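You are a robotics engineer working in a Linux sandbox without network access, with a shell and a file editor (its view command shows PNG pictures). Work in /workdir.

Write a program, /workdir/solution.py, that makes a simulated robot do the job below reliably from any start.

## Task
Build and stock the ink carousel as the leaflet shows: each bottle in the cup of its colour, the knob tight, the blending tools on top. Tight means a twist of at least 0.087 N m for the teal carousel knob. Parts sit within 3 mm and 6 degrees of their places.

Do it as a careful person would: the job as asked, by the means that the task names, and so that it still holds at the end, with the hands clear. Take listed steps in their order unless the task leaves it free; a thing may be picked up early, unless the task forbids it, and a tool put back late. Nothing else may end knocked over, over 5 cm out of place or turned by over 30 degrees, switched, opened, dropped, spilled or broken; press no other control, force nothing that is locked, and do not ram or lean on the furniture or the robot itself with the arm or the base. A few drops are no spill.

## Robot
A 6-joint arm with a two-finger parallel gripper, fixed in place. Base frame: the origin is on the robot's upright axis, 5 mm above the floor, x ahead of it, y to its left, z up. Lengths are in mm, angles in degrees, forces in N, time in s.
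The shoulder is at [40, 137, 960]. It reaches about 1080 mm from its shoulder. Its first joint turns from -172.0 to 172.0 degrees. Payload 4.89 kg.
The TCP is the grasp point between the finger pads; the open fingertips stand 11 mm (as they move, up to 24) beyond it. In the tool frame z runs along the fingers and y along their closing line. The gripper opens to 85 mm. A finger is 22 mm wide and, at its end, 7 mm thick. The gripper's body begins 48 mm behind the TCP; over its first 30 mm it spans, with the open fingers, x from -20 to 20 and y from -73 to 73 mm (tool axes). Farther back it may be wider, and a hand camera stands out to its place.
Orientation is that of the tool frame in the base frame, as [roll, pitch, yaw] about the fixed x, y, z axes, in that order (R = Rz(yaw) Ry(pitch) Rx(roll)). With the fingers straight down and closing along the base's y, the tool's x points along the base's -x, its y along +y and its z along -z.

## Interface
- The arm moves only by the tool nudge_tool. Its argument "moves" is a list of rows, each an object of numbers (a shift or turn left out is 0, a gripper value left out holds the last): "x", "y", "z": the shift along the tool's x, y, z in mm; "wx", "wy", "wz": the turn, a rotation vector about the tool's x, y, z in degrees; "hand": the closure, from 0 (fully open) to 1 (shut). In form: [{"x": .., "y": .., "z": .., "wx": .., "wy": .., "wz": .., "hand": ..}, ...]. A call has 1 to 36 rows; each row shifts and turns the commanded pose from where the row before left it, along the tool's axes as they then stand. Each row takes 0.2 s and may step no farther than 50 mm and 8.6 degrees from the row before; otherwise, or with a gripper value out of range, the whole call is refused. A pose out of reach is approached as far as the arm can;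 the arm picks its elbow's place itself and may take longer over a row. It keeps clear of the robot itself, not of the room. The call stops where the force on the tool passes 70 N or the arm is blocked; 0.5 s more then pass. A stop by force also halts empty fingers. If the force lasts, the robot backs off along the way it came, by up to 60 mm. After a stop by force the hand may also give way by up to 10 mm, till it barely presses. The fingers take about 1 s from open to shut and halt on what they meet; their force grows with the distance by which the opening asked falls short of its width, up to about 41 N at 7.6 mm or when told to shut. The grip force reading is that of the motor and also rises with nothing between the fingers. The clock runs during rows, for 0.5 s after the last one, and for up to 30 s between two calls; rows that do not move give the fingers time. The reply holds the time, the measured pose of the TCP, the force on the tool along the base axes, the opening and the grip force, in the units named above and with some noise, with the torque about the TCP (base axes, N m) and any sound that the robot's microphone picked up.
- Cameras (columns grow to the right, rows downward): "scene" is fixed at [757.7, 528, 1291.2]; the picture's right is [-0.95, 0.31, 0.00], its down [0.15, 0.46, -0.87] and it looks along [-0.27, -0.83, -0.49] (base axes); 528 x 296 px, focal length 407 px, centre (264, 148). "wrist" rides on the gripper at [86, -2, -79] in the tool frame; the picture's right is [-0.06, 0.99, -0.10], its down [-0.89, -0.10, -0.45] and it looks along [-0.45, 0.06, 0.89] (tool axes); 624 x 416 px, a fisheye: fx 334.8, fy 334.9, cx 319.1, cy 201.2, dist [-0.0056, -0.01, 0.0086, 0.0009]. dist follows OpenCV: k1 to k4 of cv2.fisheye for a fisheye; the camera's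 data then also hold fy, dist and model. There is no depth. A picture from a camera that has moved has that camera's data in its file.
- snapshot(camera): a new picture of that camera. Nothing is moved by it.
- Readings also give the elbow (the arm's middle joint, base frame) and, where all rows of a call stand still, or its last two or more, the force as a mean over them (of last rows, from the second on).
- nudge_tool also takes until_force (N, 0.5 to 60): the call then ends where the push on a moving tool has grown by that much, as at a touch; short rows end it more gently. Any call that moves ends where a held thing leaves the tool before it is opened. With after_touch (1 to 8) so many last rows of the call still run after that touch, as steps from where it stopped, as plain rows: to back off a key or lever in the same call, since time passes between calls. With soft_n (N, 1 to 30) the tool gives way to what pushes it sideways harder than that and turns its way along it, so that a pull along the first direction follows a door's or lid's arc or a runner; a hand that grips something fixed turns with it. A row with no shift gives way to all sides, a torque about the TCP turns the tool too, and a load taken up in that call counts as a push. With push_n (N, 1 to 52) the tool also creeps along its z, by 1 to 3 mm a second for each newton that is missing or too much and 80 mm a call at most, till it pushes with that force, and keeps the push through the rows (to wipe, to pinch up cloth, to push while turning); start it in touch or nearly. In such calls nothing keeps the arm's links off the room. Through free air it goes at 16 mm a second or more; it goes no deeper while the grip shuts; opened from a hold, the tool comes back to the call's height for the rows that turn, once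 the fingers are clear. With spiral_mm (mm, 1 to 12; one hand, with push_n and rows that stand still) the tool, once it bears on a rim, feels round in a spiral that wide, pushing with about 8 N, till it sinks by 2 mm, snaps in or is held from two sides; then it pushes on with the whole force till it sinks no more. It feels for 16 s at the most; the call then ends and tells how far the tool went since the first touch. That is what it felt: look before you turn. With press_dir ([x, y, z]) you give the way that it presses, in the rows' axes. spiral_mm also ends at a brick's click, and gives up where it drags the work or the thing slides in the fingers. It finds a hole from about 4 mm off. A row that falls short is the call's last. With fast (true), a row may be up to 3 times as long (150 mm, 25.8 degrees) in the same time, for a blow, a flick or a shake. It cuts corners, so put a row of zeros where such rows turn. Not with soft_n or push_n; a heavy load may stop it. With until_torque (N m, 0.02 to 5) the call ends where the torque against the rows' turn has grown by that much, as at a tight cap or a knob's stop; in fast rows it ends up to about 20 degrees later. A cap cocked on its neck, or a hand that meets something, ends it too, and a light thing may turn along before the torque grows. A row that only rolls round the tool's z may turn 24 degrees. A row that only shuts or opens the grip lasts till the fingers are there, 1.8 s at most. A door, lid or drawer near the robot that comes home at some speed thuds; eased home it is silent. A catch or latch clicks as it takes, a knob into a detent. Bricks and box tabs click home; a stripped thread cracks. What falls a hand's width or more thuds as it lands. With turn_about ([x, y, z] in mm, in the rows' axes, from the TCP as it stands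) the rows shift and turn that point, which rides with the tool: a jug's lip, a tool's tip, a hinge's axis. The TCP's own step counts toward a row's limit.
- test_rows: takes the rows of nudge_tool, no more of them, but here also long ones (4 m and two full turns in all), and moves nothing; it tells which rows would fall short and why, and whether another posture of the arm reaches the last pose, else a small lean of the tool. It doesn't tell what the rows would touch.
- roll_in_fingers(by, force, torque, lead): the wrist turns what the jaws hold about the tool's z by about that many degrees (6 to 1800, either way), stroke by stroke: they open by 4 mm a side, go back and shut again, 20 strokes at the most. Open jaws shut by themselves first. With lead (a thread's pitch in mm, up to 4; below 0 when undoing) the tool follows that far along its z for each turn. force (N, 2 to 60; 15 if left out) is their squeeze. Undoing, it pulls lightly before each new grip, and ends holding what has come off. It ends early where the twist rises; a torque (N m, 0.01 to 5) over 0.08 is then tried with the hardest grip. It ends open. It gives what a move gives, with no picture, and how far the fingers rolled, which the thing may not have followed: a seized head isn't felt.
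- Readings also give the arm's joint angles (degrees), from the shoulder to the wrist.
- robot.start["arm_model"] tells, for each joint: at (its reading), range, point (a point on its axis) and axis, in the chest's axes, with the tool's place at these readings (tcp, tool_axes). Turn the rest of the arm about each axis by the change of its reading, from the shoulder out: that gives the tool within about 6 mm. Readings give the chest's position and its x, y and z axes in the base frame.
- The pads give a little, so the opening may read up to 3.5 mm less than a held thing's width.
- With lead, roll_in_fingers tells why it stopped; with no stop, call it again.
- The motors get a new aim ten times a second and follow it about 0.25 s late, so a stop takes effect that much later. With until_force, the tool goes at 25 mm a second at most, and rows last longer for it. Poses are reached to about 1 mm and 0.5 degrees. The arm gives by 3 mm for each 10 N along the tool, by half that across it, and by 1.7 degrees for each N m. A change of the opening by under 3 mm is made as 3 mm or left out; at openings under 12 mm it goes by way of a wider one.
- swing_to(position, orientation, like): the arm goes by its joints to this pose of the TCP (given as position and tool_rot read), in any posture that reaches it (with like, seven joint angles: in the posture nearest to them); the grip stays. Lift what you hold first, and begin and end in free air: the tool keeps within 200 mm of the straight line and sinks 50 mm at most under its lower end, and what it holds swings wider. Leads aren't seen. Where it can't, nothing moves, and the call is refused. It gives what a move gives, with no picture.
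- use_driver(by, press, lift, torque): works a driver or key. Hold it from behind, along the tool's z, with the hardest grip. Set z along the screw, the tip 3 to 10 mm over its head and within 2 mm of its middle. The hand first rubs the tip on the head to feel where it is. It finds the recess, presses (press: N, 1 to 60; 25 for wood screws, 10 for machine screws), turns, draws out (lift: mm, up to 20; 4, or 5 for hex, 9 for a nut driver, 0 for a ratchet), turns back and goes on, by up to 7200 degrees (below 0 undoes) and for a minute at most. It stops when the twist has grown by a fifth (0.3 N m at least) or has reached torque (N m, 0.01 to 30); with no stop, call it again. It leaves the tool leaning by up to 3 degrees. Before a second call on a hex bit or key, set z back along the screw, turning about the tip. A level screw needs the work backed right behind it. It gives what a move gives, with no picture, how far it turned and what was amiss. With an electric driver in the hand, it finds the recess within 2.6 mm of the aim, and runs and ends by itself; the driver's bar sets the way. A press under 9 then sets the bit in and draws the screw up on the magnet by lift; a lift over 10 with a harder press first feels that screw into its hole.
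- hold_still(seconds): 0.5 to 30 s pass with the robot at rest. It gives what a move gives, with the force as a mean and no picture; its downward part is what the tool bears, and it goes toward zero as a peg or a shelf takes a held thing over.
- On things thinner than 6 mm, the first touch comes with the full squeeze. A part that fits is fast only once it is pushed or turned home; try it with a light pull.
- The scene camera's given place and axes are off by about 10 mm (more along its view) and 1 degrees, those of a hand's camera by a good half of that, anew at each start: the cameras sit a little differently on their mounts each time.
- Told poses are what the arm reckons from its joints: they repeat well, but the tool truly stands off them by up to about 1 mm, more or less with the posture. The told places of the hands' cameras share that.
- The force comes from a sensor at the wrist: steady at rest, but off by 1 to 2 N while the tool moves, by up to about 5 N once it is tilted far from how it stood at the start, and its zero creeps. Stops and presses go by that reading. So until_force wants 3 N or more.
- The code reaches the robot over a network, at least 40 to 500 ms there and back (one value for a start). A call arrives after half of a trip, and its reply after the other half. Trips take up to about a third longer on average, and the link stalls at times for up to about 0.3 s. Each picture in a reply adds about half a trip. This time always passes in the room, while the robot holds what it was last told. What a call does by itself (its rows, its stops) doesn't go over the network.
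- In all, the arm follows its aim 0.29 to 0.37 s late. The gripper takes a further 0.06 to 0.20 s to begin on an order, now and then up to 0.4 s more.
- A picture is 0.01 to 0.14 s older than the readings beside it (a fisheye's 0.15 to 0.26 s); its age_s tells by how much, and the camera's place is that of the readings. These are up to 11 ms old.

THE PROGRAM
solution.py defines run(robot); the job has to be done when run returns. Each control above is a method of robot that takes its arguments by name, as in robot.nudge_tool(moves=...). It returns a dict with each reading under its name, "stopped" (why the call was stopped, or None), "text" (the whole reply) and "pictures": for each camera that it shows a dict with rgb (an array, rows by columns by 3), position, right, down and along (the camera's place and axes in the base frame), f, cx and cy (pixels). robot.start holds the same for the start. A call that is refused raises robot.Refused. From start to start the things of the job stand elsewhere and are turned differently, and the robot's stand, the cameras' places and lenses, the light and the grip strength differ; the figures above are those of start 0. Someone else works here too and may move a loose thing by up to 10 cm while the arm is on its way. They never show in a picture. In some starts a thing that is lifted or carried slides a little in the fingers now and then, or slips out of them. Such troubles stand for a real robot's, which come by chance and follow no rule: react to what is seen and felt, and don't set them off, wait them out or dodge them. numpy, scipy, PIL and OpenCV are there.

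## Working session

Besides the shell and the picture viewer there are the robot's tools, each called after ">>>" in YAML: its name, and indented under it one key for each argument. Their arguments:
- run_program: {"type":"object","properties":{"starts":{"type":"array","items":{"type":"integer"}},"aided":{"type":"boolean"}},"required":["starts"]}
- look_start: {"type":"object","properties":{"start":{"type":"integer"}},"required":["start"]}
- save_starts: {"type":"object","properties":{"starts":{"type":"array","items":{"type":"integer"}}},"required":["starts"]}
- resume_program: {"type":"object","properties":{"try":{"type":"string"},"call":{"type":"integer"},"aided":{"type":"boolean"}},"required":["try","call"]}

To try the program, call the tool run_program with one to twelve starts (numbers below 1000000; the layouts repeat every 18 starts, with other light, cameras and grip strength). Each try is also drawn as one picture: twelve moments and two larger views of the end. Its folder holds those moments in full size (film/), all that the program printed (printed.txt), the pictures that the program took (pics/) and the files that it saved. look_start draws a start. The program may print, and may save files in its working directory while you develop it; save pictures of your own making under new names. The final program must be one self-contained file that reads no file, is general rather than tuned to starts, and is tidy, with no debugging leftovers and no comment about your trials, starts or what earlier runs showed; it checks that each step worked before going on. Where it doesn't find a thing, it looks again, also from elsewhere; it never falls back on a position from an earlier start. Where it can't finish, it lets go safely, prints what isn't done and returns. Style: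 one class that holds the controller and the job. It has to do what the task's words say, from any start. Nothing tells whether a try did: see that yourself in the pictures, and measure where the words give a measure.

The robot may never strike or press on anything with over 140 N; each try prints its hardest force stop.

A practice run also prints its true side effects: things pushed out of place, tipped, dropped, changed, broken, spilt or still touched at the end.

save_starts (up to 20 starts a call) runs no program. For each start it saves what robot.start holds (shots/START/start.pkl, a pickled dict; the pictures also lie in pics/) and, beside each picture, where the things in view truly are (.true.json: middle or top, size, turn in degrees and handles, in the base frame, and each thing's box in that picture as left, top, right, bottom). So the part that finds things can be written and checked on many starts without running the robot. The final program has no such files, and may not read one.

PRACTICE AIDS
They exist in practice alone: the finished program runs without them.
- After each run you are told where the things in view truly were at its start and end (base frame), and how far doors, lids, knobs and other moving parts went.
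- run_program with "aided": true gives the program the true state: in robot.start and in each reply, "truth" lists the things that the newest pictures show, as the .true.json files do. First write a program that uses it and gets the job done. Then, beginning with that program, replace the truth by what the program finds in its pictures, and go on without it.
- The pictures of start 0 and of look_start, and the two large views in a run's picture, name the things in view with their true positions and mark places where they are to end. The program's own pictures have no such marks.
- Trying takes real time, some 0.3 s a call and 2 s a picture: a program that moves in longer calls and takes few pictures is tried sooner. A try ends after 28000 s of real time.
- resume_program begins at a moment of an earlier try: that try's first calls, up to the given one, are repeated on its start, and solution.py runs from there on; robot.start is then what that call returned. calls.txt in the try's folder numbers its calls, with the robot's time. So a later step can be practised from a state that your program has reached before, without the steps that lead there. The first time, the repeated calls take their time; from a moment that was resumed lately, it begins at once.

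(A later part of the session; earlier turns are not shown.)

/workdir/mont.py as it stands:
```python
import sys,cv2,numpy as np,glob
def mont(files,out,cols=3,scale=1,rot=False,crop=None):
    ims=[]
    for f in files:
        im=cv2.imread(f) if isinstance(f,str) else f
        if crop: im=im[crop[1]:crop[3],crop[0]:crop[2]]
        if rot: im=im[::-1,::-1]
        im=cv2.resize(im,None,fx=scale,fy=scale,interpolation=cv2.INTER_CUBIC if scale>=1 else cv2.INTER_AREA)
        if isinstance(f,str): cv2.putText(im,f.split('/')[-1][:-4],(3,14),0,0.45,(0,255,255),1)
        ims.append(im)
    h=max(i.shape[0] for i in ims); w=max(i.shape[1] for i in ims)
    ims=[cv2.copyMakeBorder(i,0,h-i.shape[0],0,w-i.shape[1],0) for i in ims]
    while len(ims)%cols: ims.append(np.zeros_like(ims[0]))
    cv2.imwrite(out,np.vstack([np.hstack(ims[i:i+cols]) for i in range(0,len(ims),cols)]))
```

```bash
cd /workdir && cat src/30_survey.py src/40_plan.py
```

```text
    # ---------------------------------------------------------------- taking stock

    def look_from(self, eye, rot):
        """A view from this camera place, reached high over everything; None if the arm can't get there."""
        goal = eye - rot @ CAMERA_IN_TOOL
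        way = [(np.r_[self.position[:2], max(self.position[2], goal[2] - 60)], self.rot), (goal, rot)]
        apart = wrap(azimuth_of(goal) - azimuth_of(self.position))
        if abs(apart) > 50:
            between = azimuth_of(self.position) + apart / 2
            way.insert(1, (polar(600, between, goal[2]), pointing(between)))
        return self.snap() if self.reachable(way) and self.move(way) else None

    def survey(self, shift):
        """Views of the whole table: a near arc that looks outward and a far arc that looks down."""
        scene = self.robot.start['pictures']['scene']
        eye, along = np.array(scene['position']), np.array(scene['along'])
        centre = azimuth_of(eye + along * (self.table - eye[2]) / along[2]) + shift
        ends = max(centre - 55, LAST_AZIMUTH), centre + 55
        stops = [(540, a, a + skew, pitch) for a, skew, pitch in
                 zip(np.linspace(*ends, 6), (0, -40, 40, -40, 40, -20), (-10, 5, 5, 5, 5, -10))]
        stops += [(850, a, a + 130, -20) for a in np.linspace(ends[1] - 8, ends[0] - 3, 6)]
        if azimuth_of(self.position) > centre:
            stops = stops[5::-1] + stops[:5:-1]
        views = []
        for radius, azimuth, heading, pitch in stops:
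            for retreat in (0, 6, 12):
                view = self.look_from(polar(radius, azimuth + retreat, self.table + 415), pointing(heading + retreat, pitch))
                if view is not None:
                    views.append(view)
                    break
        return views

    def overlaps(self, part, others):
        """Whether a part would take up room that another has."""
        shape = self.shapes[part.kind]
        points = shape.face[::5] @ part.rot.T * self.scale + part.base
        for other in others:
            apart = np.linalg.norm((self.middle(part) - self.middle(other))[:2])
            if apart < self.shapes[other.kind].radius * self.scale or (
                    apart < 200 and self.distance(other, points).min() < -2.5):
                return True
        return False

    def coloured_right(self, part, views, others=()):
        """Whether the part's place shows the colour of its chief material."""
        material, centre, spread = LOOKS[part.kind]
        seen = self.colours(part, views, others).get(material)
        return seen is not None and np.linalg.norm((seen - centre) / spread) < 1

    def find(self, kind, views, count, others, tilt=0.0, around=None):
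        """Up to `count` parts of a kind that the views show apart from the others, the surest first."""
        found = []
        for guess in self.candidates(kind, views, count + 8, others, tilt, around):
            showing = [view for view in views if self.sees(view, guess.base)]
            if showing and not self.overlaps(guess, others):
                freedom = self.on_table(4.0, yaw=kind in CUPS or 0 < tilt < 180)
                part = self.fit([guess], showing, freedom, others, reaches=(2, 1.3, 1))[0]
                part.merit = self.support(part, showing, others)[0]
                if part.merit > LEAST_SUPPORT and self.coloured_right(part, showing, others):
                    found.append(part)
        chosen = []
        for part in sorted(found, key=lambda p: -p.merit):
            if len(chosen) < count and not self.overlaps(part, chosen):
                chosen.append(part)
        return chosen

    def measure_table(self, views):
        """Finds the table's height and the kit's size from the tall parts, which look much alike at any size."""
        trials = []
        for self.table in TABLE_HEIGHTS:
            parts = []
            for kind, count in (('spacer', 1), ('tool', 3), ('bottle', 7)):
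                parts += self.candidates(kind, views, count, parts)
            trials.append((sum(part.merit for part in parts), self.table, parts))
        _, self.table, parts = max(trials, key=lambda trial: trial[0])
        self.calibrate_by_parts(views, parts, (3, 2, 1.3))

    def find_all(self, views):
        """Adds the parts that aren't known yet; tells whether the kit is complete."""
        for kind, count in KIT.items():
            wanted = count - len(self.of_kind(kind))
            if wanted:
                self.parts += self.find(kind, views, wanted, self.parts)
        return len(self.parts) == sum(KIT.values())

    def of_kind(self, kind):
        return [part for part in self.parts if part.kind == kind]

    def others(self, *parts):
        """The parts whose places are known, but for these."""
        return [other for other in self.parts if not other.lost and not any(other is part for part in parts)]

    @staticmethod
    def name_inks(colours, names):
        """Gives each colour one of the names, no name twice."""
        misses = (np.array(colours)[:, None] - np.array([INKS[name] for name in names])) * [0.3, 1, 1]
        return [names[i] for i in linear_sum_assignment((misses ** 2).sum(2))[1]]

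    def ink_of(self, bottle, views):
        seen = self.colours(bottle, [view for view in views if self.sees(view, bottle.base)], self.others(bottle))
        return seen.get('shoulder', seen.get('ink', np.zeros(3)))

    def name_cups(self, tray, views):
        seen = self.colours(tray, [view for view in views if self.sees(view, tray.base)], self.others(tray))
        tray.cups = self.name_inks([seen.get('cup %d' % i, np.zeros(3)) + [0.2, 0, 0] for i in range(len(INKS))],
                                   list(INKS))

    def take_stock(self):
        """Finds and names every part of the kit."""
        views = []
        for shift in (0, 14, -14):
            views += self.survey(shift)
            self.parts = []
            self.calibrate_by_features(views)
            self.measure_table(views)
            if self.find_all(views[-12:]) or self.find_all(views):
                break
        else:
            raise RuntimeError('not found: ' + ', '.join(k for k in KIT if len(self.of_kind(k)) < KIT[k]))
        self.calibrate_by_parts(views, self.parts, (1.3, 1))
        bottles = self.of_kind('bottle')
        for bottle, ink in zip(bottles, self.name_inks([self.ink_of(b, views) for b in bottles], list(INKS))):
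            bottle.ink, bottle.name = ink, ink + ' bottle'
        self.name_cups(self.of_kind('large tray')[0], views)
        self.foot = self.of_kind('foot')[0]
        self.foot.mounted = True
        places = [part.base[:2] for part in self.parts]
        self.work_area = ConvexHull(places).equations
        self.open_area = ConvexHull(places + [polar(350, azimuth_of(p) + a)[:2] for p in places for a in (-40, 40)]).equations

    # ---------------------------------------------------------------- keeping track

    def look_at(self, point, aside=0.0):
        """A view of a point from above with the hand empty; `aside` moves the camera round the robot, in mm."""
        radius = np.hypot(*point[:2])
        for retreat in (0, 50, 100, 160):
            eye = polar(np.clip(radius - 60, 470 + retreat / 2, 800 - retreat),
                        max(azimuth_of(point) + np.degrees(aside / radius), LAST_AZIMUTH - 5 + retreat / 12),
                        self.clear_height() + 115)
            ahead = point - eye + polar(25, azimuth_of(point))
            heading = azimuth_of(point) + np.clip(wrap(azimuth_of(ahead) - azimuth_of(point)), -70, 70)
            slant = np.degrees(np.arctan2(ahead @ polar(1, heading), -ahead[2]))
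            view = self.look_from(eye, pointing(heading, slant - 24))
            if view is not None:
                return view
        raise RuntimeError('the arm finds no place to look from')

    def carousel(self):
        return [part for part in self.parts if part.mounted]

    def in_place(self, part, view):
        """Whether the view shows the part where it is thought to be; None if too little of it is in sight."""
        others = self.others(part)
        merit, length = self.support(part, [view], others)
        if length < 30 or length < 0.35 * self.support(part, [view])[1]:
            return None
        return merit > LEAST_SUPPORT and self.coloured_right(part, [view], others)

    def refit(self, group, views, freedom, reaches=(3, 2, 1.3, 1), pivot=None):
        """Updates a group's poses from views; gives the shift of its first part."""
        before = group[0].base
        for part, fitted in zip(group, self.fit(group, views, freedom, self.others(*group), reaches, pivot)):
            part.base, part.rot = fitted.base, fitted.rot
        return group[0].base - before

    def review(self, view, point):
        """Checks the loose parts round a point against a view and marks those that have gone."""
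        for part in self.others(*self.carousel()):
            if np.linalg.norm((part.base - point)[:2]) < 230 and self.sees(view, part.base):
                pose = part.base, part.rot
                self.refit([part], [view], self.on_table(4.0, part.kind in CUPS or not self.upright(part)))
                there = self.in_place(part, view)
                if not there:
                    part.base, part.rot = pose
                    part.lost = there is not None

    def search(self, views, around):
        """Looks for the lost parts in these views."""
        for kind in KIT:
            for tilt in (0,) + TOPPLED_TILTS.get(kind, ()):
                lost = [part for part in self.of_kind(kind) if part.lost]
                for found in self.find(kind, views, len(lost) + 1, self.others(), tilt, around) if lost else ():
                    owners = [part for part in lost if part.lost]
                    if kind == 'bottle':
                        ink = self.name_inks([self.ink_of(found, views)], list(INKS))[0]
                        owners = [part for part in self.of_kind(kind) if part.ink == ink and not part.mounted]
                    if owners:
                        part = min(owners, key=lambda owner: np.linalg.norm(owner.base - found.base))
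                        part.base, part.rot, part.lost = found.base, found.rot, False
                        if kind == 'large tray':
                            self.name_cups(part, views)

    def find_lost(self):
        """Finds lost parts again: first round where they were, then on the whole table."""
        for part in self.parts:
            if part.lost:
                point = np.r_[part.base[:2], self.table]
                self.search([self.look_at(point, aside) for aside in (-110, 0, 110)], point)
        for shift in (0, 14):
            if any(part.lost for part in self.parts):
                self.search(self.survey(shift), None)

    def inspect(self, part):
        """A view from above that shows a loose part where it now is."""
        for _ in range(4):
            self.find_lost()
            if part.lost:
                break
            view = self.look_at(self.middle(part))
            self.review(view, part.base)
            if not part.lost:
                self.find_lost()
                return view
        raise RuntimeError('the %s is not to be found' % part.name)

    def track_carousel(self, views, reaches=(5, 3, 2, 1.3, 1), rise=0.0, upper=None):
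        """Updates the carousel's place, and the turn of the tray on top, from views.

        The fit rests on the trays, which are large, or with `upper` on the post and what sits round it.
        """
        mounted = self.carousel()
        trays = [part for part in mounted if part.kind in CUPS]
        if upper or not trays:
            group = [self.foot] + [part for part in mounted if part is not self.foot and part.seat.carrier is self.foot]
        else:
            group = [trays[-1]] + [part for part in mounted if part is not self.foot and part.seat.carrier is trays[-1]]
        shift = self.refit(group, views, self.on_table(5.0, group[0].kind in CUPS, rise), reaches)
        for part in mounted:
            if not any(part is member for member in group):
                part.base = part.base + shift
        return group[0]

    def inspect_carousel(self):
        """Looks at the carousel from above, and for it if it has been moved."""
        for _ in range(3):
            self.carousel_view = view = self.look_at(self.middle(self.foot))
            sunk = self.table - self.foot.base[2]
            for part in self.carousel():
                part.base = part.base + UP * sunk
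            if self.in_place(self.track_carousel([view]), view):
                self.review(view, self.foot.base)
                return view
            self.find_carousel()
        raise RuntimeError('the carousel is not to be found')

    def find_carousel(self):
        raise RuntimeError('carousel moved')

    # ---------------------------------------------------------------- planning

    @staticmethod
    def upright(part):
        return part.rot[2, 2] > 0.9

    def surface(self, part):
        return self.shapes[part.kind].edge[::7] @ part.rot.T * self.scale + part.base

    def clear_height(self):
        """The height above which the hand and what it holds pass over every part."""
        return max(self.surface(part)[:, 2].max() for part in self.carousel()) + 22

    def hand_points(self, opening):
        """Points on the hand in the tool frame: those on the pads, and the rest."""
        boxes = self.finger_boxes(opening) + list(HAND_BOXES)
        return (np.concatenate([self.box_points(*box, 4) for box in boxes[:4]]),
                np.concatenate([self.box_points(*box, 8) for box in boxes[4:]]))

    def grip_width(self, part):
        return (GRIPS[part.kind][2] if self.upright(part) else TOPPLED_GRIPS[part.kind][1]) * self.scale

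    def grip_position(self, part, rot):
        """Where the TCP goes to grip a part with the tool turned so."""
        height, depth = np.multiply(GRIPS[part.kind][:2], self.scale)
        point = part.base + part.rot[:, 2] * height
        if not self.upright(part):
            point = part.base + part.rot[:, 2] * TOPPLED_GRIPS[part.kind][0] * self.scale
            depth = min(point[2] - self.table - 2, 8.0)
        sine, cosine = abs(rot[2, 0]), abs(rot[2, 2])
        from_side = min(11.0, 0.6 * depth / max(sine, 1e-6))
        from_tip = (depth - from_side * sine) / cosine
        return point - rot @ [np.sign(rot[2, 0]) * (from_side - 11), 0, self.fingertip(self.grip_width(part)) - from_tip]

    def arm_cost(self, position, rot, tall_points):
        """How awkward a pose is for the arm; it is kept over the area that the parts show to be open."""
        arm = self.posture(position, rot)
        if min(arm.spare, self.posture(position + UP * 90, rot).spare) < 6 or abs(arm.roll) > 166:
            return np.inf
        corners = np.r_[[position - rot[:, 2] * 190], arm.chain]
        links = np.concatenate([np.linspace(a, b, 4) for a, b in zip(corners, corners[1:])])
        gap = min(cdist(links, tall_points).min(), links[:, 2].min() - self.table) - LINK_RADIUS
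        if gap < 5:
            return np.inf
        spots = np.r_[np.array([[0, 50, -55], [0, -50, -55], [85, 0, -100], [-40, 0, -110]]) @ rot.T + position, links]
        sizes = np.r_[np.full(4, 20.0), np.full(len(links), LINK_RADIUS)]
        outside = (spots[:, :2] @ self.open_area[:, :2].T + self.open_area[:, 2]).max(1) + sizes
        intrusion = (outside - 25 - 0.4 * (spots[:, 2] - self.table)).max()
        return (0.5 * max(intrusion, 0) + 0.6 * max(30 - gap, 0) + 0.3 * max(30 - arm.spare, 0)
                + max(-106 - arm.swing, 0) + 0.15 * max(330 - np.hypot(*arm.chain[1, :2]), 0)
                + 0.015 * abs(arm.roll) + 0.1 * max(abs(arm.roll) - 140, 0))

    def hand_gap(self, position, rot, hand, obstacles):
        """The least gap between the hand and the table or an obstacle as it comes straight down to a pose."""
        pads, rest = (points @ rot.T + position for points in hand)
        points = np.r_[pads, rest]
        gap, nearest = rest[:, 2].min() - self.table, None
        for part in obstacles:
            shape, middle = self.shapes[part.kind], self.middle(part)
            size = np.hypot(shape.radius, shape.height / 2) * self.scale + 12
            near = points[(np.linalg.norm((points - middle)[:, :2], axis=1) < size) & (points[:, 2] < middle[2] + size)]
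            if len(near):
                rises = np.arange(0, max(middle[2] + size - near[:, 2].min(), 1), 9.0)
                least = self.distance(part, near + rises[:, None, None] * UP).min()
                if least < gap:
                    gap, nearest = least, part
        return gap, nearest

    def best_pose(self, options, opening, obstacles, bound):
        """The cheapest of (cost, position, rot) options that is clear and in reach, if it costs less than the bound."""
        hand = self.hand_points(opening)
        tall = np.concatenate([self.surface(part)[::4] for part in obstacles])
        tall = tall[tall[:, 2] > self.table + 50]
        options = sorted(((cost + self.arm_cost(position, rot, tall), position, rot)
                          for cost, position, rot in options), key=lambda option: option[0])
        clear, refusals = [], 0
        while refusals < 10:
            if clear and (not options or clear[0][0] <= options[0][0]):
                cost, position, rot = clear.pop(0)
                if cost >= bound:
                    break
                if self.reachable(self.way_to(position, rot)):
                    return cost, rot
                refusals += 1
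            elif options and options[0][0] < bound:
                cost, position, rot = options.pop(0)
                gap, nearest = self.hand_gap(position, rot, hand, obstacles)
                if gap > 2:
                    clear = sorted(clear + [(cost + 2.5 * max(10 - gap, 0), position, rot)], key=lambda option: option[0])
                elif nearest is not None and not nearest.mounted:
                    self.blockers.append(nearest)
            else:
                break
        return np.inf, None

    def plan(self, part, seat):
        """The tool's orientations for taking a part and for setting it on a seat; None if there are none."""
        headings = np.arange(-180.0, 180.0, 9.0) + azimuth_of(seat.carrier.rot[:, 0])
        obstacles, width = self.others(part), self.grip_width(part)
        if abs(part.rot[2, 2]) > 0.9:
            grips = [[pointing(heading, pitch) for heading in headings] for pitch in PITCHES + (-47,)]
        else:
            grips = [[pointing(azimuth_of(part.rot[:, 2]) + back, pitch)] for back in (0, 180)
                     for pitch in (0, 20, -20, 35, -35, 45, -45, 55, -55)]
        best, self.blockers = (WORST_COST, None), []
        for rots in grips:
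            axis = part.rot[:, 2] @ rots[0]
            standing = np.degrees(np.arctan2(-axis[0], -axis[2]))
            pitch = min(wrap(standing + np.array([seat.tilt, -seat.tilt])), key=abs)
            cost = 0.2 * abs(pitch) + 3 * (pitch < -5) + 0.05 * np.degrees(np.arccos(min(-rots[0][2, 2], 1)))
            if abs(pitch) > seat.most_pitch or cost >= best[0]:
                continue
            base, relative = (part.base - self.grip_position(part, rots[0])) @ rots[0], rots[0].T @ part.rot
            options = []
            for rot in (pointing(heading, pitch) for heading in headings):
                place = self.seat_place(seat, part.kind, rot @ relative)
                options.append((8 * (1 + rot @ axis @ unit(place * [1, 1, 0])) * (seat.tilt > 0), place - rot @ base, rot))
            set_cost, set_rot = self.best_pose(options, width + RELEASE_PLAY, obstacles, best[0] - cost)
            if set_rot is not None:
                take_cost, take_rot = self.best_pose([(0.0, self.grip_position(part, rot), rot) for rot in rots],
                                                     width + GRIP_PLAY, obstacles, best[0] - cost - set_cost)
                if take_rot is not None:
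                    best = cost + set_cost + take_cost, (take_rot, set_rot)
        return best[1]

    @staticmethod
    def make_seat(carrier, offset, entry, tilt=0.0, most_pitch=56.0):
        """A place on a carrier, in nominal mm; a part meets the post or cup there `entry` above it."""
        return Record(carrier=carrier, offset=np.array(offset, float), entry=entry, tilt=tilt, most_pitch=most_pitch)

    def seat_place(self, seat, kind=None, rot=None):
        """Where the base of a part on this seat is."""
        place = seat.carrier.base + seat.carrier.rot @ seat.offset * self.scale
        if seat.tilt:
            return self.resting(kind, place, seat.tilt, azimuth_of(rot[:, 2])).base
        return place

    def free_seat(self, part, tilt=0.0):
        """A roomy spot on the table within easy reach, near the part if there is a choice."""
        spots = np.array([polar(radius, azimuth, self.table) for radius in range(580, 830, 15)
                          for azimuth in np.arange(LAST_AZIMUTH, 60, 1.5)])
        spots = spots[(spots[:, :2] @ self.work_area[:, :2].T + self.work_area[:, 2]).max(1) < -25]
        room = np.linalg.norm(spots - self.foot.base, axis=1) - self.shapes['large tray'].radius * self.scale - 30
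        for other in self.others(part):
            room = np.minimum(room, cdist(spots[:, :2], self.surface(other)[::5, :2]).min(1))
        room -= self.shapes[part.kind].radius * self.scale
        merit = np.minimum(room, 60) - 0.04 * np.linalg.norm(spots - part.base, axis=1)
        merit -= 100 * (np.linalg.norm(spots - part.base, axis=1) < 60) * self.upright(part)
        return self.make_seat(Record(base=spots[merit.argmax()], rot=np.eye(3), mounted=False), (0, 0, 0), 0, tilt)

    def raised(self, position, rot):
        """The pose above this one that clears all parts, drawn in toward the robot as far as its reach asks."""
        lowest = (np.concatenate(self.hand_points(self.opening)) @ rot[2]).min()
        if self.held is not None:
            lowest = min(lowest, ((self.surface(self.held) - self.position) @ self.rot @ rot[2]).min())
        position = np.r_[position[:2], max(self.clear_height() - lowest, position[2])]
        while self.posture(position, rot).spare < 12:
            position = position - polar(8, azimuth_of(position))
        return position, rot

    def way_to(self, position, rot):
        """The poses that lead up, across and straight down to a pose."""
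        ends = []
        for spot, attitude in ((self.position, self.rot), (position, rot)):
            top = self.raised(spot, attitude)
            ends.append([(np.r_[spot[:2], min(spot[2] + 90, top[0][2])], attitude), top])
        across = [ends[0][1], ends[1][1]]
        turning = abs(self.attitude(*across[0]) - self.attitude(*across[1]))[0] > 60
        if turning or abs(wrap(azimuth_of(position) - azimuth_of(self.position))) > 45:
            across = [(polar(np.clip(np.hypot(*spot[:2]), 610, 700), max(azimuth_of(spot), -65), spot[2]), attitude)
                      for spot, attitude in across]
            return ends[0] + across + ends[1][::-1] + [(position, rot)]
        return ends[0] + ends[1][::-1] + [(position, rot)]
```

```bash
cd /workdir && cat src/50_job.py src/dev.py; cat off.py
```

```text
    # ---------------------------------------------------------------- handling

    def settle(self, goal, rot):
        """Trims the tool's pose until the readings agree with it."""
        for _ in range(3):
            if np.linalg.norm((goal - self.position) * [1, 1, 0.3]) < 0.4:
                break
            self.move([(goal, rot)], step=10)

    def hold(self, part):
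        """Notes a part's present pose as its pose in the hand."""
        self.held, self.in_hand = part, ((part.base - self.position) @ self.rot, self.rot.T @ part.rot)

    def let_go(self):
        """Opens the fingers a little and draws the hand up."""
        self.held = None
        self.set_opening(self.opening + RELEASE_PLAY + 1)
        self.move(self.way_to(self.position, self.rot)[:2], step=25)

    def take(self, part, rot, overview):
        """Grips a part and lifts it; tells whether it is in the hand."""
        width = self.grip_width(part)
        self.set_opening(width + GRIP_PLAY)
        grip = self.grip_position(part, rot)
        above = UP * (self.surface(part)[:, 2].max() + 8 - (self.hand_points(width)[0] @ rot[2]).min() - grip[2])
        way = self.way_to(grip + above, rot)
        if not (self.move(way[:-1]) and self.move(way[-1:], step=5, until_force=6)):
            return False
        view, yawing = self.snap(), part.kind in CUPS or not self.upright(part)
        shift = self.refit([part], [view], self.on_table(4.0, yawing), (6, 4, 2, 1.3))
        if np.linalg.norm(shift) > 5 or not self.in_place(part, view):
            return False
        self.refit([part], [view, overview], self.on_table(4.0, yawing, 0.5), (2, 1.3, 1))
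        grip = self.grip_position(part, rot)
        self.settle(grip + above, rot)
        self.move([(grip, rot)], step=4, until_force=5)
        if self.position[2] - grip[2] > 2.5:
            return False
        self.set_opening(width - GRIPS[part.kind][3])
        if abs(self.opening - width) > 3.5:
            self.set_opening(width + GRIP_PLAY)
            return False
        part.base = part.base - self.rot[:, 1] * ((self.middle(part) - self.position) @ self.rot[:, 1])
        self.hold(part)
        self.gripped_width = self.opening
        self.move([(self.position + UP * 25, rot)], step=8)
        return self.check_hold(self.snap())

    def check_hold(self, view):
        """Whether the part is still in the hand; follows it if it has slid in the fingers."""
        part = self.held
        if self.opening < self.gripped_width - 4.5:
            part.lost, self.held = True, None
            return False
        return True

    def hover(self, seat, rot, height):
        """The tool's pose that has the held part this high above its seat."""
        base, relative = self.in_hand
        if not seat.tilt:
            rot = Rotation.align_vectors([UP], [rot @ relative[:, 2]])[0].as_matrix() @ rot
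        return self.seat_place(seat, self.held.kind, rot @ relative) + UP * height - rot @ base, rot

    def bring(self, seat, rot):
        """Carries the held part to just above a seat and lines it up; tells whether that went well."""
        height = seat.entry * self.scale + 7
        way = self.way_to(*self.hover(seat, rot, height))
        arrived = self.move(way[:-2], step=30)
        if not (self.check_hold(self.snap()) and arrived):
            return False
        way = self.way_to(*self.hover(seat, rot, height))
        arrived = self.move(way[-2:], step=5, until_force=6)
        view = self.snap()
        if not (self.check_hold(view) and arrived):
            return False
        if seat.carrier.mounted:
            self.track_carousel([view, self.carousel_view], (4, 2, 1.3, 1), 0.5, seat.carrier is self.foot)
        self.settle(*self.hover(seat, rot, height))
        return True

    def lower(self, seat, rot, enough=2.0):
        """Lowers the held part till it is less than `enough` above its seat, feeling for the hole or cup."""
        entry = seat.entry * self.scale
        probes = [polar(radius, azimuth_of(rot[:, 0]) + angle) for radius in (1.3, 2.6)
                  for angle in (0, 180, 60, 240, 120, 300)]
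        aside, height = np.zeros(3), np.inf
        for _ in range(24):
            before, entered = height, height < entry - 2.5
            position, rot = self.hover(seat, rot, -3.0)
            self.move([(position + aside, rot)], step=4 if entered else 2.5, until_force=9 if entered else 4.5)
            height = self.position[2] - position[2] - 3
            if self.opening < self.gripped_width - 4.5 or height < enough:
                break
            if before - height < 0.5:
                if not probes:
                    break
                aside = aside + probes.pop(0) * 0.4 if entered else probes.pop(0)
                clear = UP * (self.position[2] + 2.5 - position[2])
                self.move([(self.position + UP * 2.5, rot), (position + aside + clear, rot)], step=3)
        return height < enough

    def transfer(self, part, seat):
        """One try at moving a part to a seat; tells whether it was let go there."""
        overview = self.inspect(part)
        plan = self.plan(part, seat)
        if plan is None:
            return None
        if self.take(part, plan[0], overview) and self.bring(seat, plan[1]):
            if part.kind == 'knob' and seat.carrier is self.foot:
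                done = self.lower(seat, plan[1], seat.entry * self.scale) and self.screw_down(part, seat)
            else:
                done = self.lower(seat, plan[1])
            if done:
                self.let_go()
                return True
        self.put_down()
        return False

    def put_down(self):
        """Frees the hand after a try that failed."""
        if self.held is not None:
            raise RuntimeError('holding ' + self.held.name)
        self.move(self.way_to(self.position, self.rot)[:2], step=25)

    def set_aside(self, part, depth=0):
        """Moves a part to a free spot, upright if the hand can manage that; tells whether anything was tried."""
        for tilt in (0,) + (() if self.upright(part) else TOPPLED_TILTS[part.kind][:1]):
            spot = self.free_seat(part).carrier.base
            self.review(self.look_at(spot), spot)
            self.find_lost()
            done = self.transfer(part, self.free_seat(part, tilt))
            if done:
                rest = self.resting(part.kind, self.middle(part), tilt, azimuth_of(part.rot[:, 2 if tilt else 0]))
                part.base, part.rot = rest.base, rest.rot
            if done is not None:
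                return True
        return depth < 2 and bool(self.blockers) and self.set_aside(self.blockers[0], depth + 1)

    # ---------------------------------------------------------------- the knob

    def twist(self):
        return self.reply['torque'][2]

    def screw_down(self, knob, seat):
        """Screws the held knob down stroke by stroke; tells whether it has come tight on the small tray."""
        width, turned, start = self.opening, 0.0, self.position.copy()
        seated = self.hover(seat, self.rot, 0.0)[0][2]
        while turned < 360 * (seat.entry * self.scale / THREAD_PITCH + 2):
            roll, idle = self.reply['joint angles'][-1], self.twist()
            row = {'wz': 8.0, 'z': 8 * THREAD_PITCH / 360}
            options = {'push_n': 3} if turned < 300 else {}
            free = self.nudge([row] * int(np.clip((165 - roll) / 8, 1, 36)), until_torque=0.06, **options)
            for _ in range(0 if free else 20):
                if self.twist() - idle > TIGHT:
                    return self.position[2] < seated + 3
                if self.reply['joint angles'][-1] > 170:
                    break
                self.nudge([{'wz': 2.0, 'hand': 1.0}])
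            turned += self.reply['joint angles'][-1] - roll
            self.held = None
            self.set_opening(width + 10)
            position = np.r_[start[:2], max(start[2] - turned * THREAD_PITCH / 360, seated)]
            rot = pointing(self.posture(position, pointing(0)).swing + 130)
            self.move([(position, rot)])
            self.settle(position, rot)
            self.set_opening(width - 6)
        return False

    # ---------------------------------------------------------------- the job

    def seated(self, part, view):
        """Whether the view shows the part on its seat."""
        fitted = self.fit([part], [view], self.on_table(3.0, part.kind in CUPS), self.others(part))[0]
        near = np.linalg.norm(fitted.base - self.seat_place(part.seat)) < 3
        return near and self.in_place(part, view) is not False

    def install(self, part, seat):
        """Puts a part on its seat on the carousel and sees that it is there."""
        part.seat = seat
        for _ in range(10):
            done = self.transfer(part, seat) if self.upright(part) else None
            if done is None and not self.set_aside(part):
                break
            if done:
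                part.base, part.rot = self.seat_place(seat), turn(UP * azimuth_of(part.rot[:, 0]))
                part.mounted = True
                if self.seated(part, self.inspect_carousel()):
                    return
                raise RuntimeError('not seated ' + part.name)
        raise RuntimeError('the %s could not be put in its place' % part.name)

    def make_room(self):
        """Moves loose parts away from where the large tray will hang over them or bar the hand."""
        for part in self.others(self.foot):
            radius = self.shapes[part.kind].radius
            needed = (self.shapes['large tray'].radius + radius) * self.scale + (15 if part.kind in ('ring', 'knob') else 6)
            for _ in range(4):
                if part.mounted or part.kind == 'large tray' or np.linalg.norm(part.base - self.foot.base) > needed:
                    break
                self.set_aside(part)

    def on_post(self, height, **limits):
        return self.make_seat(self.foot, UP * height, self.shapes['foot'].height - height, **limits)

    def in_cup(self, tray, index):
        count, circle, _, _, floor, rim = CUPS[tray.kind]
        return self.make_seat(tray, polar(circle, 360 * index / count, floor), rim - floor)

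    def build(self):
        """The leaflet's steps, in their order."""
        self.take_stock()
        (large,), (small,), (spacer,), (knob,) = map(self.of_kind, ('large tray', 'small tray', 'spacer', 'knob'))
        rings = sorted(self.of_kind('ring'), key=lambda ring: np.linalg.norm(ring.base - self.foot.base))
        bottles = {bottle.ink: bottle for bottle in self.of_kind('bottle')}
        self.inspect_carousel()
        self.install(rings[0], self.on_post(16))
        self.make_room()
        self.install(large, self.on_post(24.7))
        for ink in INKS:
            self.install(bottles[ink], self.in_cup(large, large.cups.index(ink)))
        self.install(spacer, self.on_post(61))
        self.install(rings[1], self.on_post(123))
        self.install(small, self.on_post(132))
        self.install(knob, self.on_post(160, most_pitch=5))
        for index, tool in enumerate(self.of_kind('tool')):
            self.install(tool, self.in_cup(small, index))

    def run(self):
        try:
            self.build()
            print('The carousel is built and stocked.')
        except (RuntimeError, self.robot.Refused) as trouble:
            print('Stopped:', trouble)


def run(robot):
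    CarouselBuilder(robot).run()
import pickle, time, traceback, copy
np.set_printoptions(suppress=True, precision=1, linewidth=250)
def log(*a): print(*a, file=open('log.txt', 'a'))
SK=('clock','position','tool_rot','force','mean force','torque','grip_width','grasp_force','elbow','chest position','chest axes','joint angles',"joints allow a turn about the tool's z of")
class Dev(CarouselBuilder):
    def __init__(s, robot):
        s.pics=[]; s.truth=robot.start.get('truth',[]); super().__init__(robot)
    def tr(s,part):
        T=[t for t in s.truth if part.kind.split()[0] in t['name'] and part.name.split()[0] in t['name']]
        if not T: return ''
        t=min(T,key=lambda t:np.linalg.norm(s.middle(part)-t['centre']))
        return 'err %s tilt %s'%(s.middle(part)-t['centre'],t['tilt'])
    def snap(s):
        rep=s.robot.snapshot(camera='wrist'); c=rep['pictures']['wrist']; s.truth=rep.get('truth',[])
        s.pics.append(dict(c,rgb=None,p=s.position,R=s.rot,w=s.opening,state=(s.mount,s.table,s.scale,copy.deepcopy(s.parts)),held=[i for i,p in enumerate(s.parts) if p is s.held],truth=s.truth,by=traceback.extract_stack()[-2].name))
        return s.make_view(c,s.position,s.rot,s.opening)
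    def nudge(s,rows,**o):
        r=super().nudge(rows,**o)
        extra=[l[:200].replace("the force on the tool changed by as much as was asked; the commanded pose now lies on the row's line, as far along as the tool got",'FORCE') for l in s.reply['text'].split('\n') if l.split(':')[0] not in SK]
        if extra or 'until_torque' in o or len(rows)==1: log('      .',s.reply['clock'],s.position,'F',s.reply['force'],'T',s.reply['torque'][2],'w',s.opening,'j6',s.reply['joint angles'][-1],extra)
        return r
    def reachable(s,w):
        r=super().reachable(w)
        if not r:
            rows=s.rows_through(w,130,44)
            log('    unreachable',w[-1][0],s.attitude(*w[-1]),len(rows),s.robot.test_rows(moves=rows[:36])['text'][:170])
        return r
    def take_stock(s):
        super().take_stock(); log('stock mount',s.mount,'table %.1f scale %.4f'%(s.table,s.scale),[(t['foot_top_z'],t['size']) for t in s.truth[:1]],s.tr(s.foot))
    def plan(s,part,seat):
        t=time.process_time(); r=super().plan(part,seat)
        log('PLAN',part.name,part.base,'r%.0f'%np.hypot(*part.base[:2]),'->',s.seat_place(seat,part.kind,np.eye(3)),'aside'*(not seat.carrier.mounted),r and [s.attitude(part.base,r[0])[[0,2]],s.attitude(s.foot.base,r[1])[[0,2]]],'%.1fs'%(time.process_time()-t),'pic',len(s.pics),'t',s.reply['clock']); return r
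    def refit(s,group,views,*a,**k):
        r=super().refit(group,views,*a,**k); by=traceback.extract_stack()[-2].name
        if by!='review': log('    refit',by,group[0].name,len(views),r,'sup %.2f %.0f'%s.support(group[0],views[:1],s.others(group[0])),s.tr(group[0]))
        return r
    def check_hold(s,view):
        p=s.held; a=s.support(p,[view]); r=super().check_hold(view); log('    hold',r,'w',s.opening,s.reply['grasp_force'],'sup %.2f %.0f'%a,s.tr(p),'pic',len(s.pics)-1); return r
    def lower(s,seat,rot,*a):
        p=s.held; r=super().lower(seat,rot,*a); log('  lower',r,p.base-s.seat_place(seat,p.kind,p.rot)); return r
    def find_lost(s):
        L=[p for p in s.parts if p.lost]
        if L: log('  LOST',[(p.name,p.base,s.tr(p)) for p in L],'pic',len(s.pics)-1)
        super().find_lost()
        if L: log('  FOUND',[(p.name,p.lost,p.base,p.rot[:,2],s.tr(p)) for p in L])
for _n in ('take','bring','screw_down','seated','set_aside','put_down','find_carousel'):
    def _w(s,*a,_n=_n,**k):
        r=getattr(CarouselBuilder,_n)(s,*a,**k)
        if not r or _n in ('screw_down','set_aside'): log('  '+_n.upper(),r,'pic',len(s.pics)-1)
        return r
    setattr(Dev,_n,_w)
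def run(robot):
    b=Dev(robot); build=b.build
    def wrapped():
        try: build(); log('DONE')
        except Exception: log('FAILED',traceback.format_exc()[-700:]); raise
    b.build=wrapped
    try: b.run()
    finally: pickle.dump(b.pics,open('log.pkl','wb')); log('cpu %.0f'%time.process_time())
import pickle, time, sys, numpy as np
np.set_printoptions(suppress=True,precision=2,linewidth=200)
import glob
exec(''.join(open(f).read() for f in sorted(glob.glob('src/[0-9]*.py'))))
from mont import mont
def data(k):
    d='runs/%s_start%d/'%('007' if k<12 else '008' if k<18 else '017',k)
    return pickle.load(open(d+'log.pkl','rb')),pickle.load(open(d+'truth.pkl','rb'))
_sh={}
def new():
    v=CarouselBuilder.__new__(CarouselBuilder); v.parts=[]; v.held=None; v.mount=np.zeros(6); v.scale=1.0; v.table=740.0
    if not _sh: _sh.update({k:v.build_shape(k) for k in SECTIONS})
    v.shapes=_sh; return v
def draw(v,view,parts,z=1,crop=None,mask=True):
    im=view.rgb[:,:,::-1].copy()
    if mask: im[view.free<0.5]=im[view.free<0.5]//2+np.uint8([60,0,0])
    im=cv2.resize(im,None,fx=z,fy=z,interpolation=cv2.INTER_CUBIC); Q=[]
    for p in parts:
        q=((v.outline_in(p,view,[o for o in parts if o is not p])[1]+.5)*z).astype(int); Q.append(q)
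        for a in q: cv2.circle(im,tuple(map(int,a)),1 if z>2 else 0,(0,255,0),-1)
    if crop:
        c=((v.project(view,v.middle(parts[0]))+.5)*z).astype(int); r=crop*z
        im=cv2.copyMakeBorder(im,r,r,r,r,0)[max(c[1],0):max(c[1],0)+2*r,max(c[0],0):max(c[0],0)+2*r]
    return im
```

```bash
cd /workdir && ls runs/018_start21; grep -v '^      \.' runs/018_start21/log.txt | cut -c1-220 | (head -30; echo ...; tail -40)
```

```text
calls.txt
film
film.png
log.pkl
log.txt
pics
printed.txt
solution.py
stock mount [ 0.8  4.7 -3.9  0.1  0.1  0.3] table 748.8 scale 0.9610 [([748.0, 914.0], [131.0, 131.0, 166.0])] err [-0.5 -0.1  0.4] tilt 0
    refit track_carousel foot 1 [0.1 0.  0. ] sup 0.77 696 err [-0.4 -0.1  0.4] tilt 0
  LOST [('pink bottle', array([ 145.5, -780. ,  748.8]), 'err [-0.5  0.   1.4] tilt 0')] pic 12
  FOUND [('pink bottle', False, array([ 145.4, -780.1,  748.8]), array([0., 0., 1.]), 'err [-0.6 -0.1  1.4] tilt 0')]
PLAN ring [ 342.2 -345.6  748.8] r486 -> [ 208.6 -607.1  764.1]  [array([-99., -37.]), array([-90., -37.])] 0.8s pic 17 t 104.6
    refit take ring 1 [-0.3 -0.1  0. ] sup 0.81 399 err [-0.1 -0.7  1.1] tilt 0
    refit take ring 2 [-0.1 -0.5 -0.3] sup 0.81 397 err [-0.2 -1.2  0.8] tilt 0
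    hold True w 32.3 44.1 sup 0.81 305 err [ 0.1 -1.4  1.2] tilt 1 pic 18
    hold True w 32.3 44.6 sup 0.74 307 err [-1.1 -1.1  1. ] tilt 0 pic 19
    hold True w 32.3 45.1 sup 0.68 308 err [-0.5 -0.5  0.7] tilt 0 pic 20
    refit track_carousel foot 2 [ 0.3 -0.   0.3] sup 0.70 821 err [-0.1 -0.1  0.7] tilt 0
  lower True [ 0.3 -0.  -0.5]
    refit track_carousel foot 1 [-0.2  0.   0. ] sup 0.79 678 err [-0.3 -0.1  0.4] tilt 0
PLAN large tray [ -16.2 -639.5  748.8] r640 -> [ 208.7 -607.1  772.5]  [array([-117.,  -37.]), array([-90., -37.])] 0.4s pic 23 t 169.7
    refit take large tray 1 [ 0.2 -0.1  0. ] sup 0.71 6399 err [-1.  -0.6  1.1] tilt 0
    refit take large tray 2 [-0.   0.1  0.1] sup 0.72 6405 err [-1.  -0.5  1.2] tilt 0
    hold True w 24.7 45.5 sup 0.66 5657 err [-0.7 -0.7  1.7] tilt 0 pic 24
    hold True w 24.7 45.5 sup 0.71 5656 err [-0.9 -0.5  1. ] tilt 0 pic 25
    hold True w 24.7 45.7 sup 0.67 5680 err [-0.4 -0.1  0.8] tilt 0 pic 26
    refit track_carousel foot 2 [0.3 0.7 0.2] sup 0.66 289 err [0.1 0.6 0.6] tilt 0
  lower True [ 0.  -0.6  0.4]
    refit track_carousel large tray 1 [ 0.1 -0.2  0. ] sup 0.73 3856 err [-0.8 -0.7  0.8] tilt 0
  LOST [('yellow bottle', array([  68.5, -952.9,  748.8]), 'err [-0.5 -0.9  1.4] tilt 0')] pic 28
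  FOUND [('yellow bottle', False, array([  68.3, -952.7,  748.8]), array([0., 0., 1.]), 'err [-0.7 -0.7  1.4] tilt 0')]
PLAN pink bottle [ 145.4 -780.2  748.8] r794 -> [ 259.1 -566.8  777.3]  [array([-96.4,   0. ]), array([-87.4,   0. ])] 0.0s pic 32 t 236.9
    refit take pink bottle 1 [-0.   0.4  0. ] sup 0.71 372 err [-0.7  0.1  1.4] tilt 0
    refit take pink bottle 2 [ 0.  -0.2 -0. ] sup 0.71 372 err [-0.7 -0.   1.3] tilt 0
    hold True w 16.0 32.7 sup 0.60 274 err [-1.1 -0.1  1. ] tilt 0 pic 33
    hold True w 16.0 33.0 sup 0.52 274 err [-0.1 -0.9  0.7] tilt 1 pic 34
    hold True w 16.0 33.2 sup 0.55 275 err [-0.8 -0.4  1.1] tilt 0 pic 35
...
    hold True w 15.6 33.0 sup 0.42 274 err [-0.8 -0.5  0.7] tilt 1 pic 81
    hold True w 15.6 33.1 sup 0.52 277 err [-0.3 -0.6  1.3] tilt 1 pic 82
    hold True w 15.6 33.6 sup 0.62 275 err [-0.7 -0.4  0.8] tilt 1 pic 83
    refit track_carousel large tray 2 [ 0.2 -0.1  0.5] sup 0.62 2512 err [-0.8 -0.9  1.3] tilt 0
  lower True [-0.3 -0.2 -0.1]
    refit track_carousel large tray 1 [-0.  -0.3  0. ] sup 0.65 2781 err [-0.8 -0.3  0.8] tilt 0
PLAN brown bottle [ 373.7 -409.8  748.8] r555 -> [ 227.2 -546.1  777.3]  [array([-70.4, -15. ]), array([-34.4, -15. ])] 0.2s pic 86 t 745.6
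    refit take brown bottle 1 [-0.4  0.6  0. ] sup 0.74 407 err [-0.7 -0.2  1.4] tilt 0
    refit take brown bottle 2 [ 0.1 -0.2 -0.1] sup 0.74 406 err [-0.6 -0.4  1.3] tilt 0
    hold True w 16.0 32.3 sup 0.78 329 err [-0.7 -0.4  0.7] tilt 1 pic 87
    hold True w 16.0 32.8 sup 0.76 325 err [-0.1 -0.   1. ] tilt 0 pic 88
    hold True w 16.0 32.8 sup 0.59 327 err [-0.4 -0.3  0.5] tilt 0 pic 89
    refit track_carousel large tray 2 [ 0.1  0.1 -0.1] sup 0.64 3007 err [-0.7 -0.2  0.7] tilt 0
  lower True [-0.1 -0.6 -0.7]
    refit track_carousel large tray 1 [-0.  -0.4  0. ] sup 0.65 2663 err [-0.7 -0.6  0.8] tilt 0
PLAN spacer [ 390.8 -680.2  748.8] r785 -> [ 209.3 -607.6  807.4]  [array([-72.,   0.]), array([-90.,   0.])] 0.0s pic 92 t 803.4
    refit take spacer 1 [ 0.3 -0.   0. ] sup 0.74 441 err [-0.8 -0.3  1.5] tilt 0
    refit take spacer 2 [-0.1 -0.  -0.1] sup 0.75 440 err [-0.9 -0.3  1.5] tilt 0
    hold True w 24.3 35.8 sup 0.71 351 err [-0.5 -1.2  0.9] tilt 0 pic 93
    hold False w 17.9 0.0 sup 0.02 308 err [100.  -33.8 184.8] tilt 90 pic 94
  BRING False pic 94
  PUT_DOWN None pic 94
  LOST [('spacer', array([ 391.1, -679.9,  915. ]), 'err [100.  -33.8 184.8] tilt 90')] pic 94
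  FOUND [('spacer', False, array([ 269.3, -667.2,  761.2]), array([0.7, 0.7, 0. ]), 'err [-0.7 -0.1  1.2] tilt 90')]
PLAN spacer [ 269.6 -667.3  761.2] r720 -> [ 209.3 -607.6  807.4]  None 0.4s pic 99 t 851.3
PLAN spacer [ 269.1 -667.1  761.2] r719 -> [ 198.4 -795.6  748.8] aside None 0.1s pic 101 t 860.8
PLAN spacer [ 269.4 -667.   761.2] r719 -> [ 168.6 -795.6  761.2] aside None 0.5s pic 103 t 870.1
  SET_ASIDE False pic 102
FAILED Traceback (most recent call last):
  File "solution.py", line 1360, in wrapped
    try: build(); log('DONE')
         ~~~~~^^
  File "solution.py", line 1287, in build
    self.install(spacer, self.on_post(61))
    ~~~~~~~~~~~~^^^^^^^^^^^^^^^^^^^^^^^^^^
  File "solution.py", line 1256, in install
    raise RuntimeError('the %s could not be put in its place' % part.name)
RuntimeError: the spacer could not be put in its place

cpu 79
```

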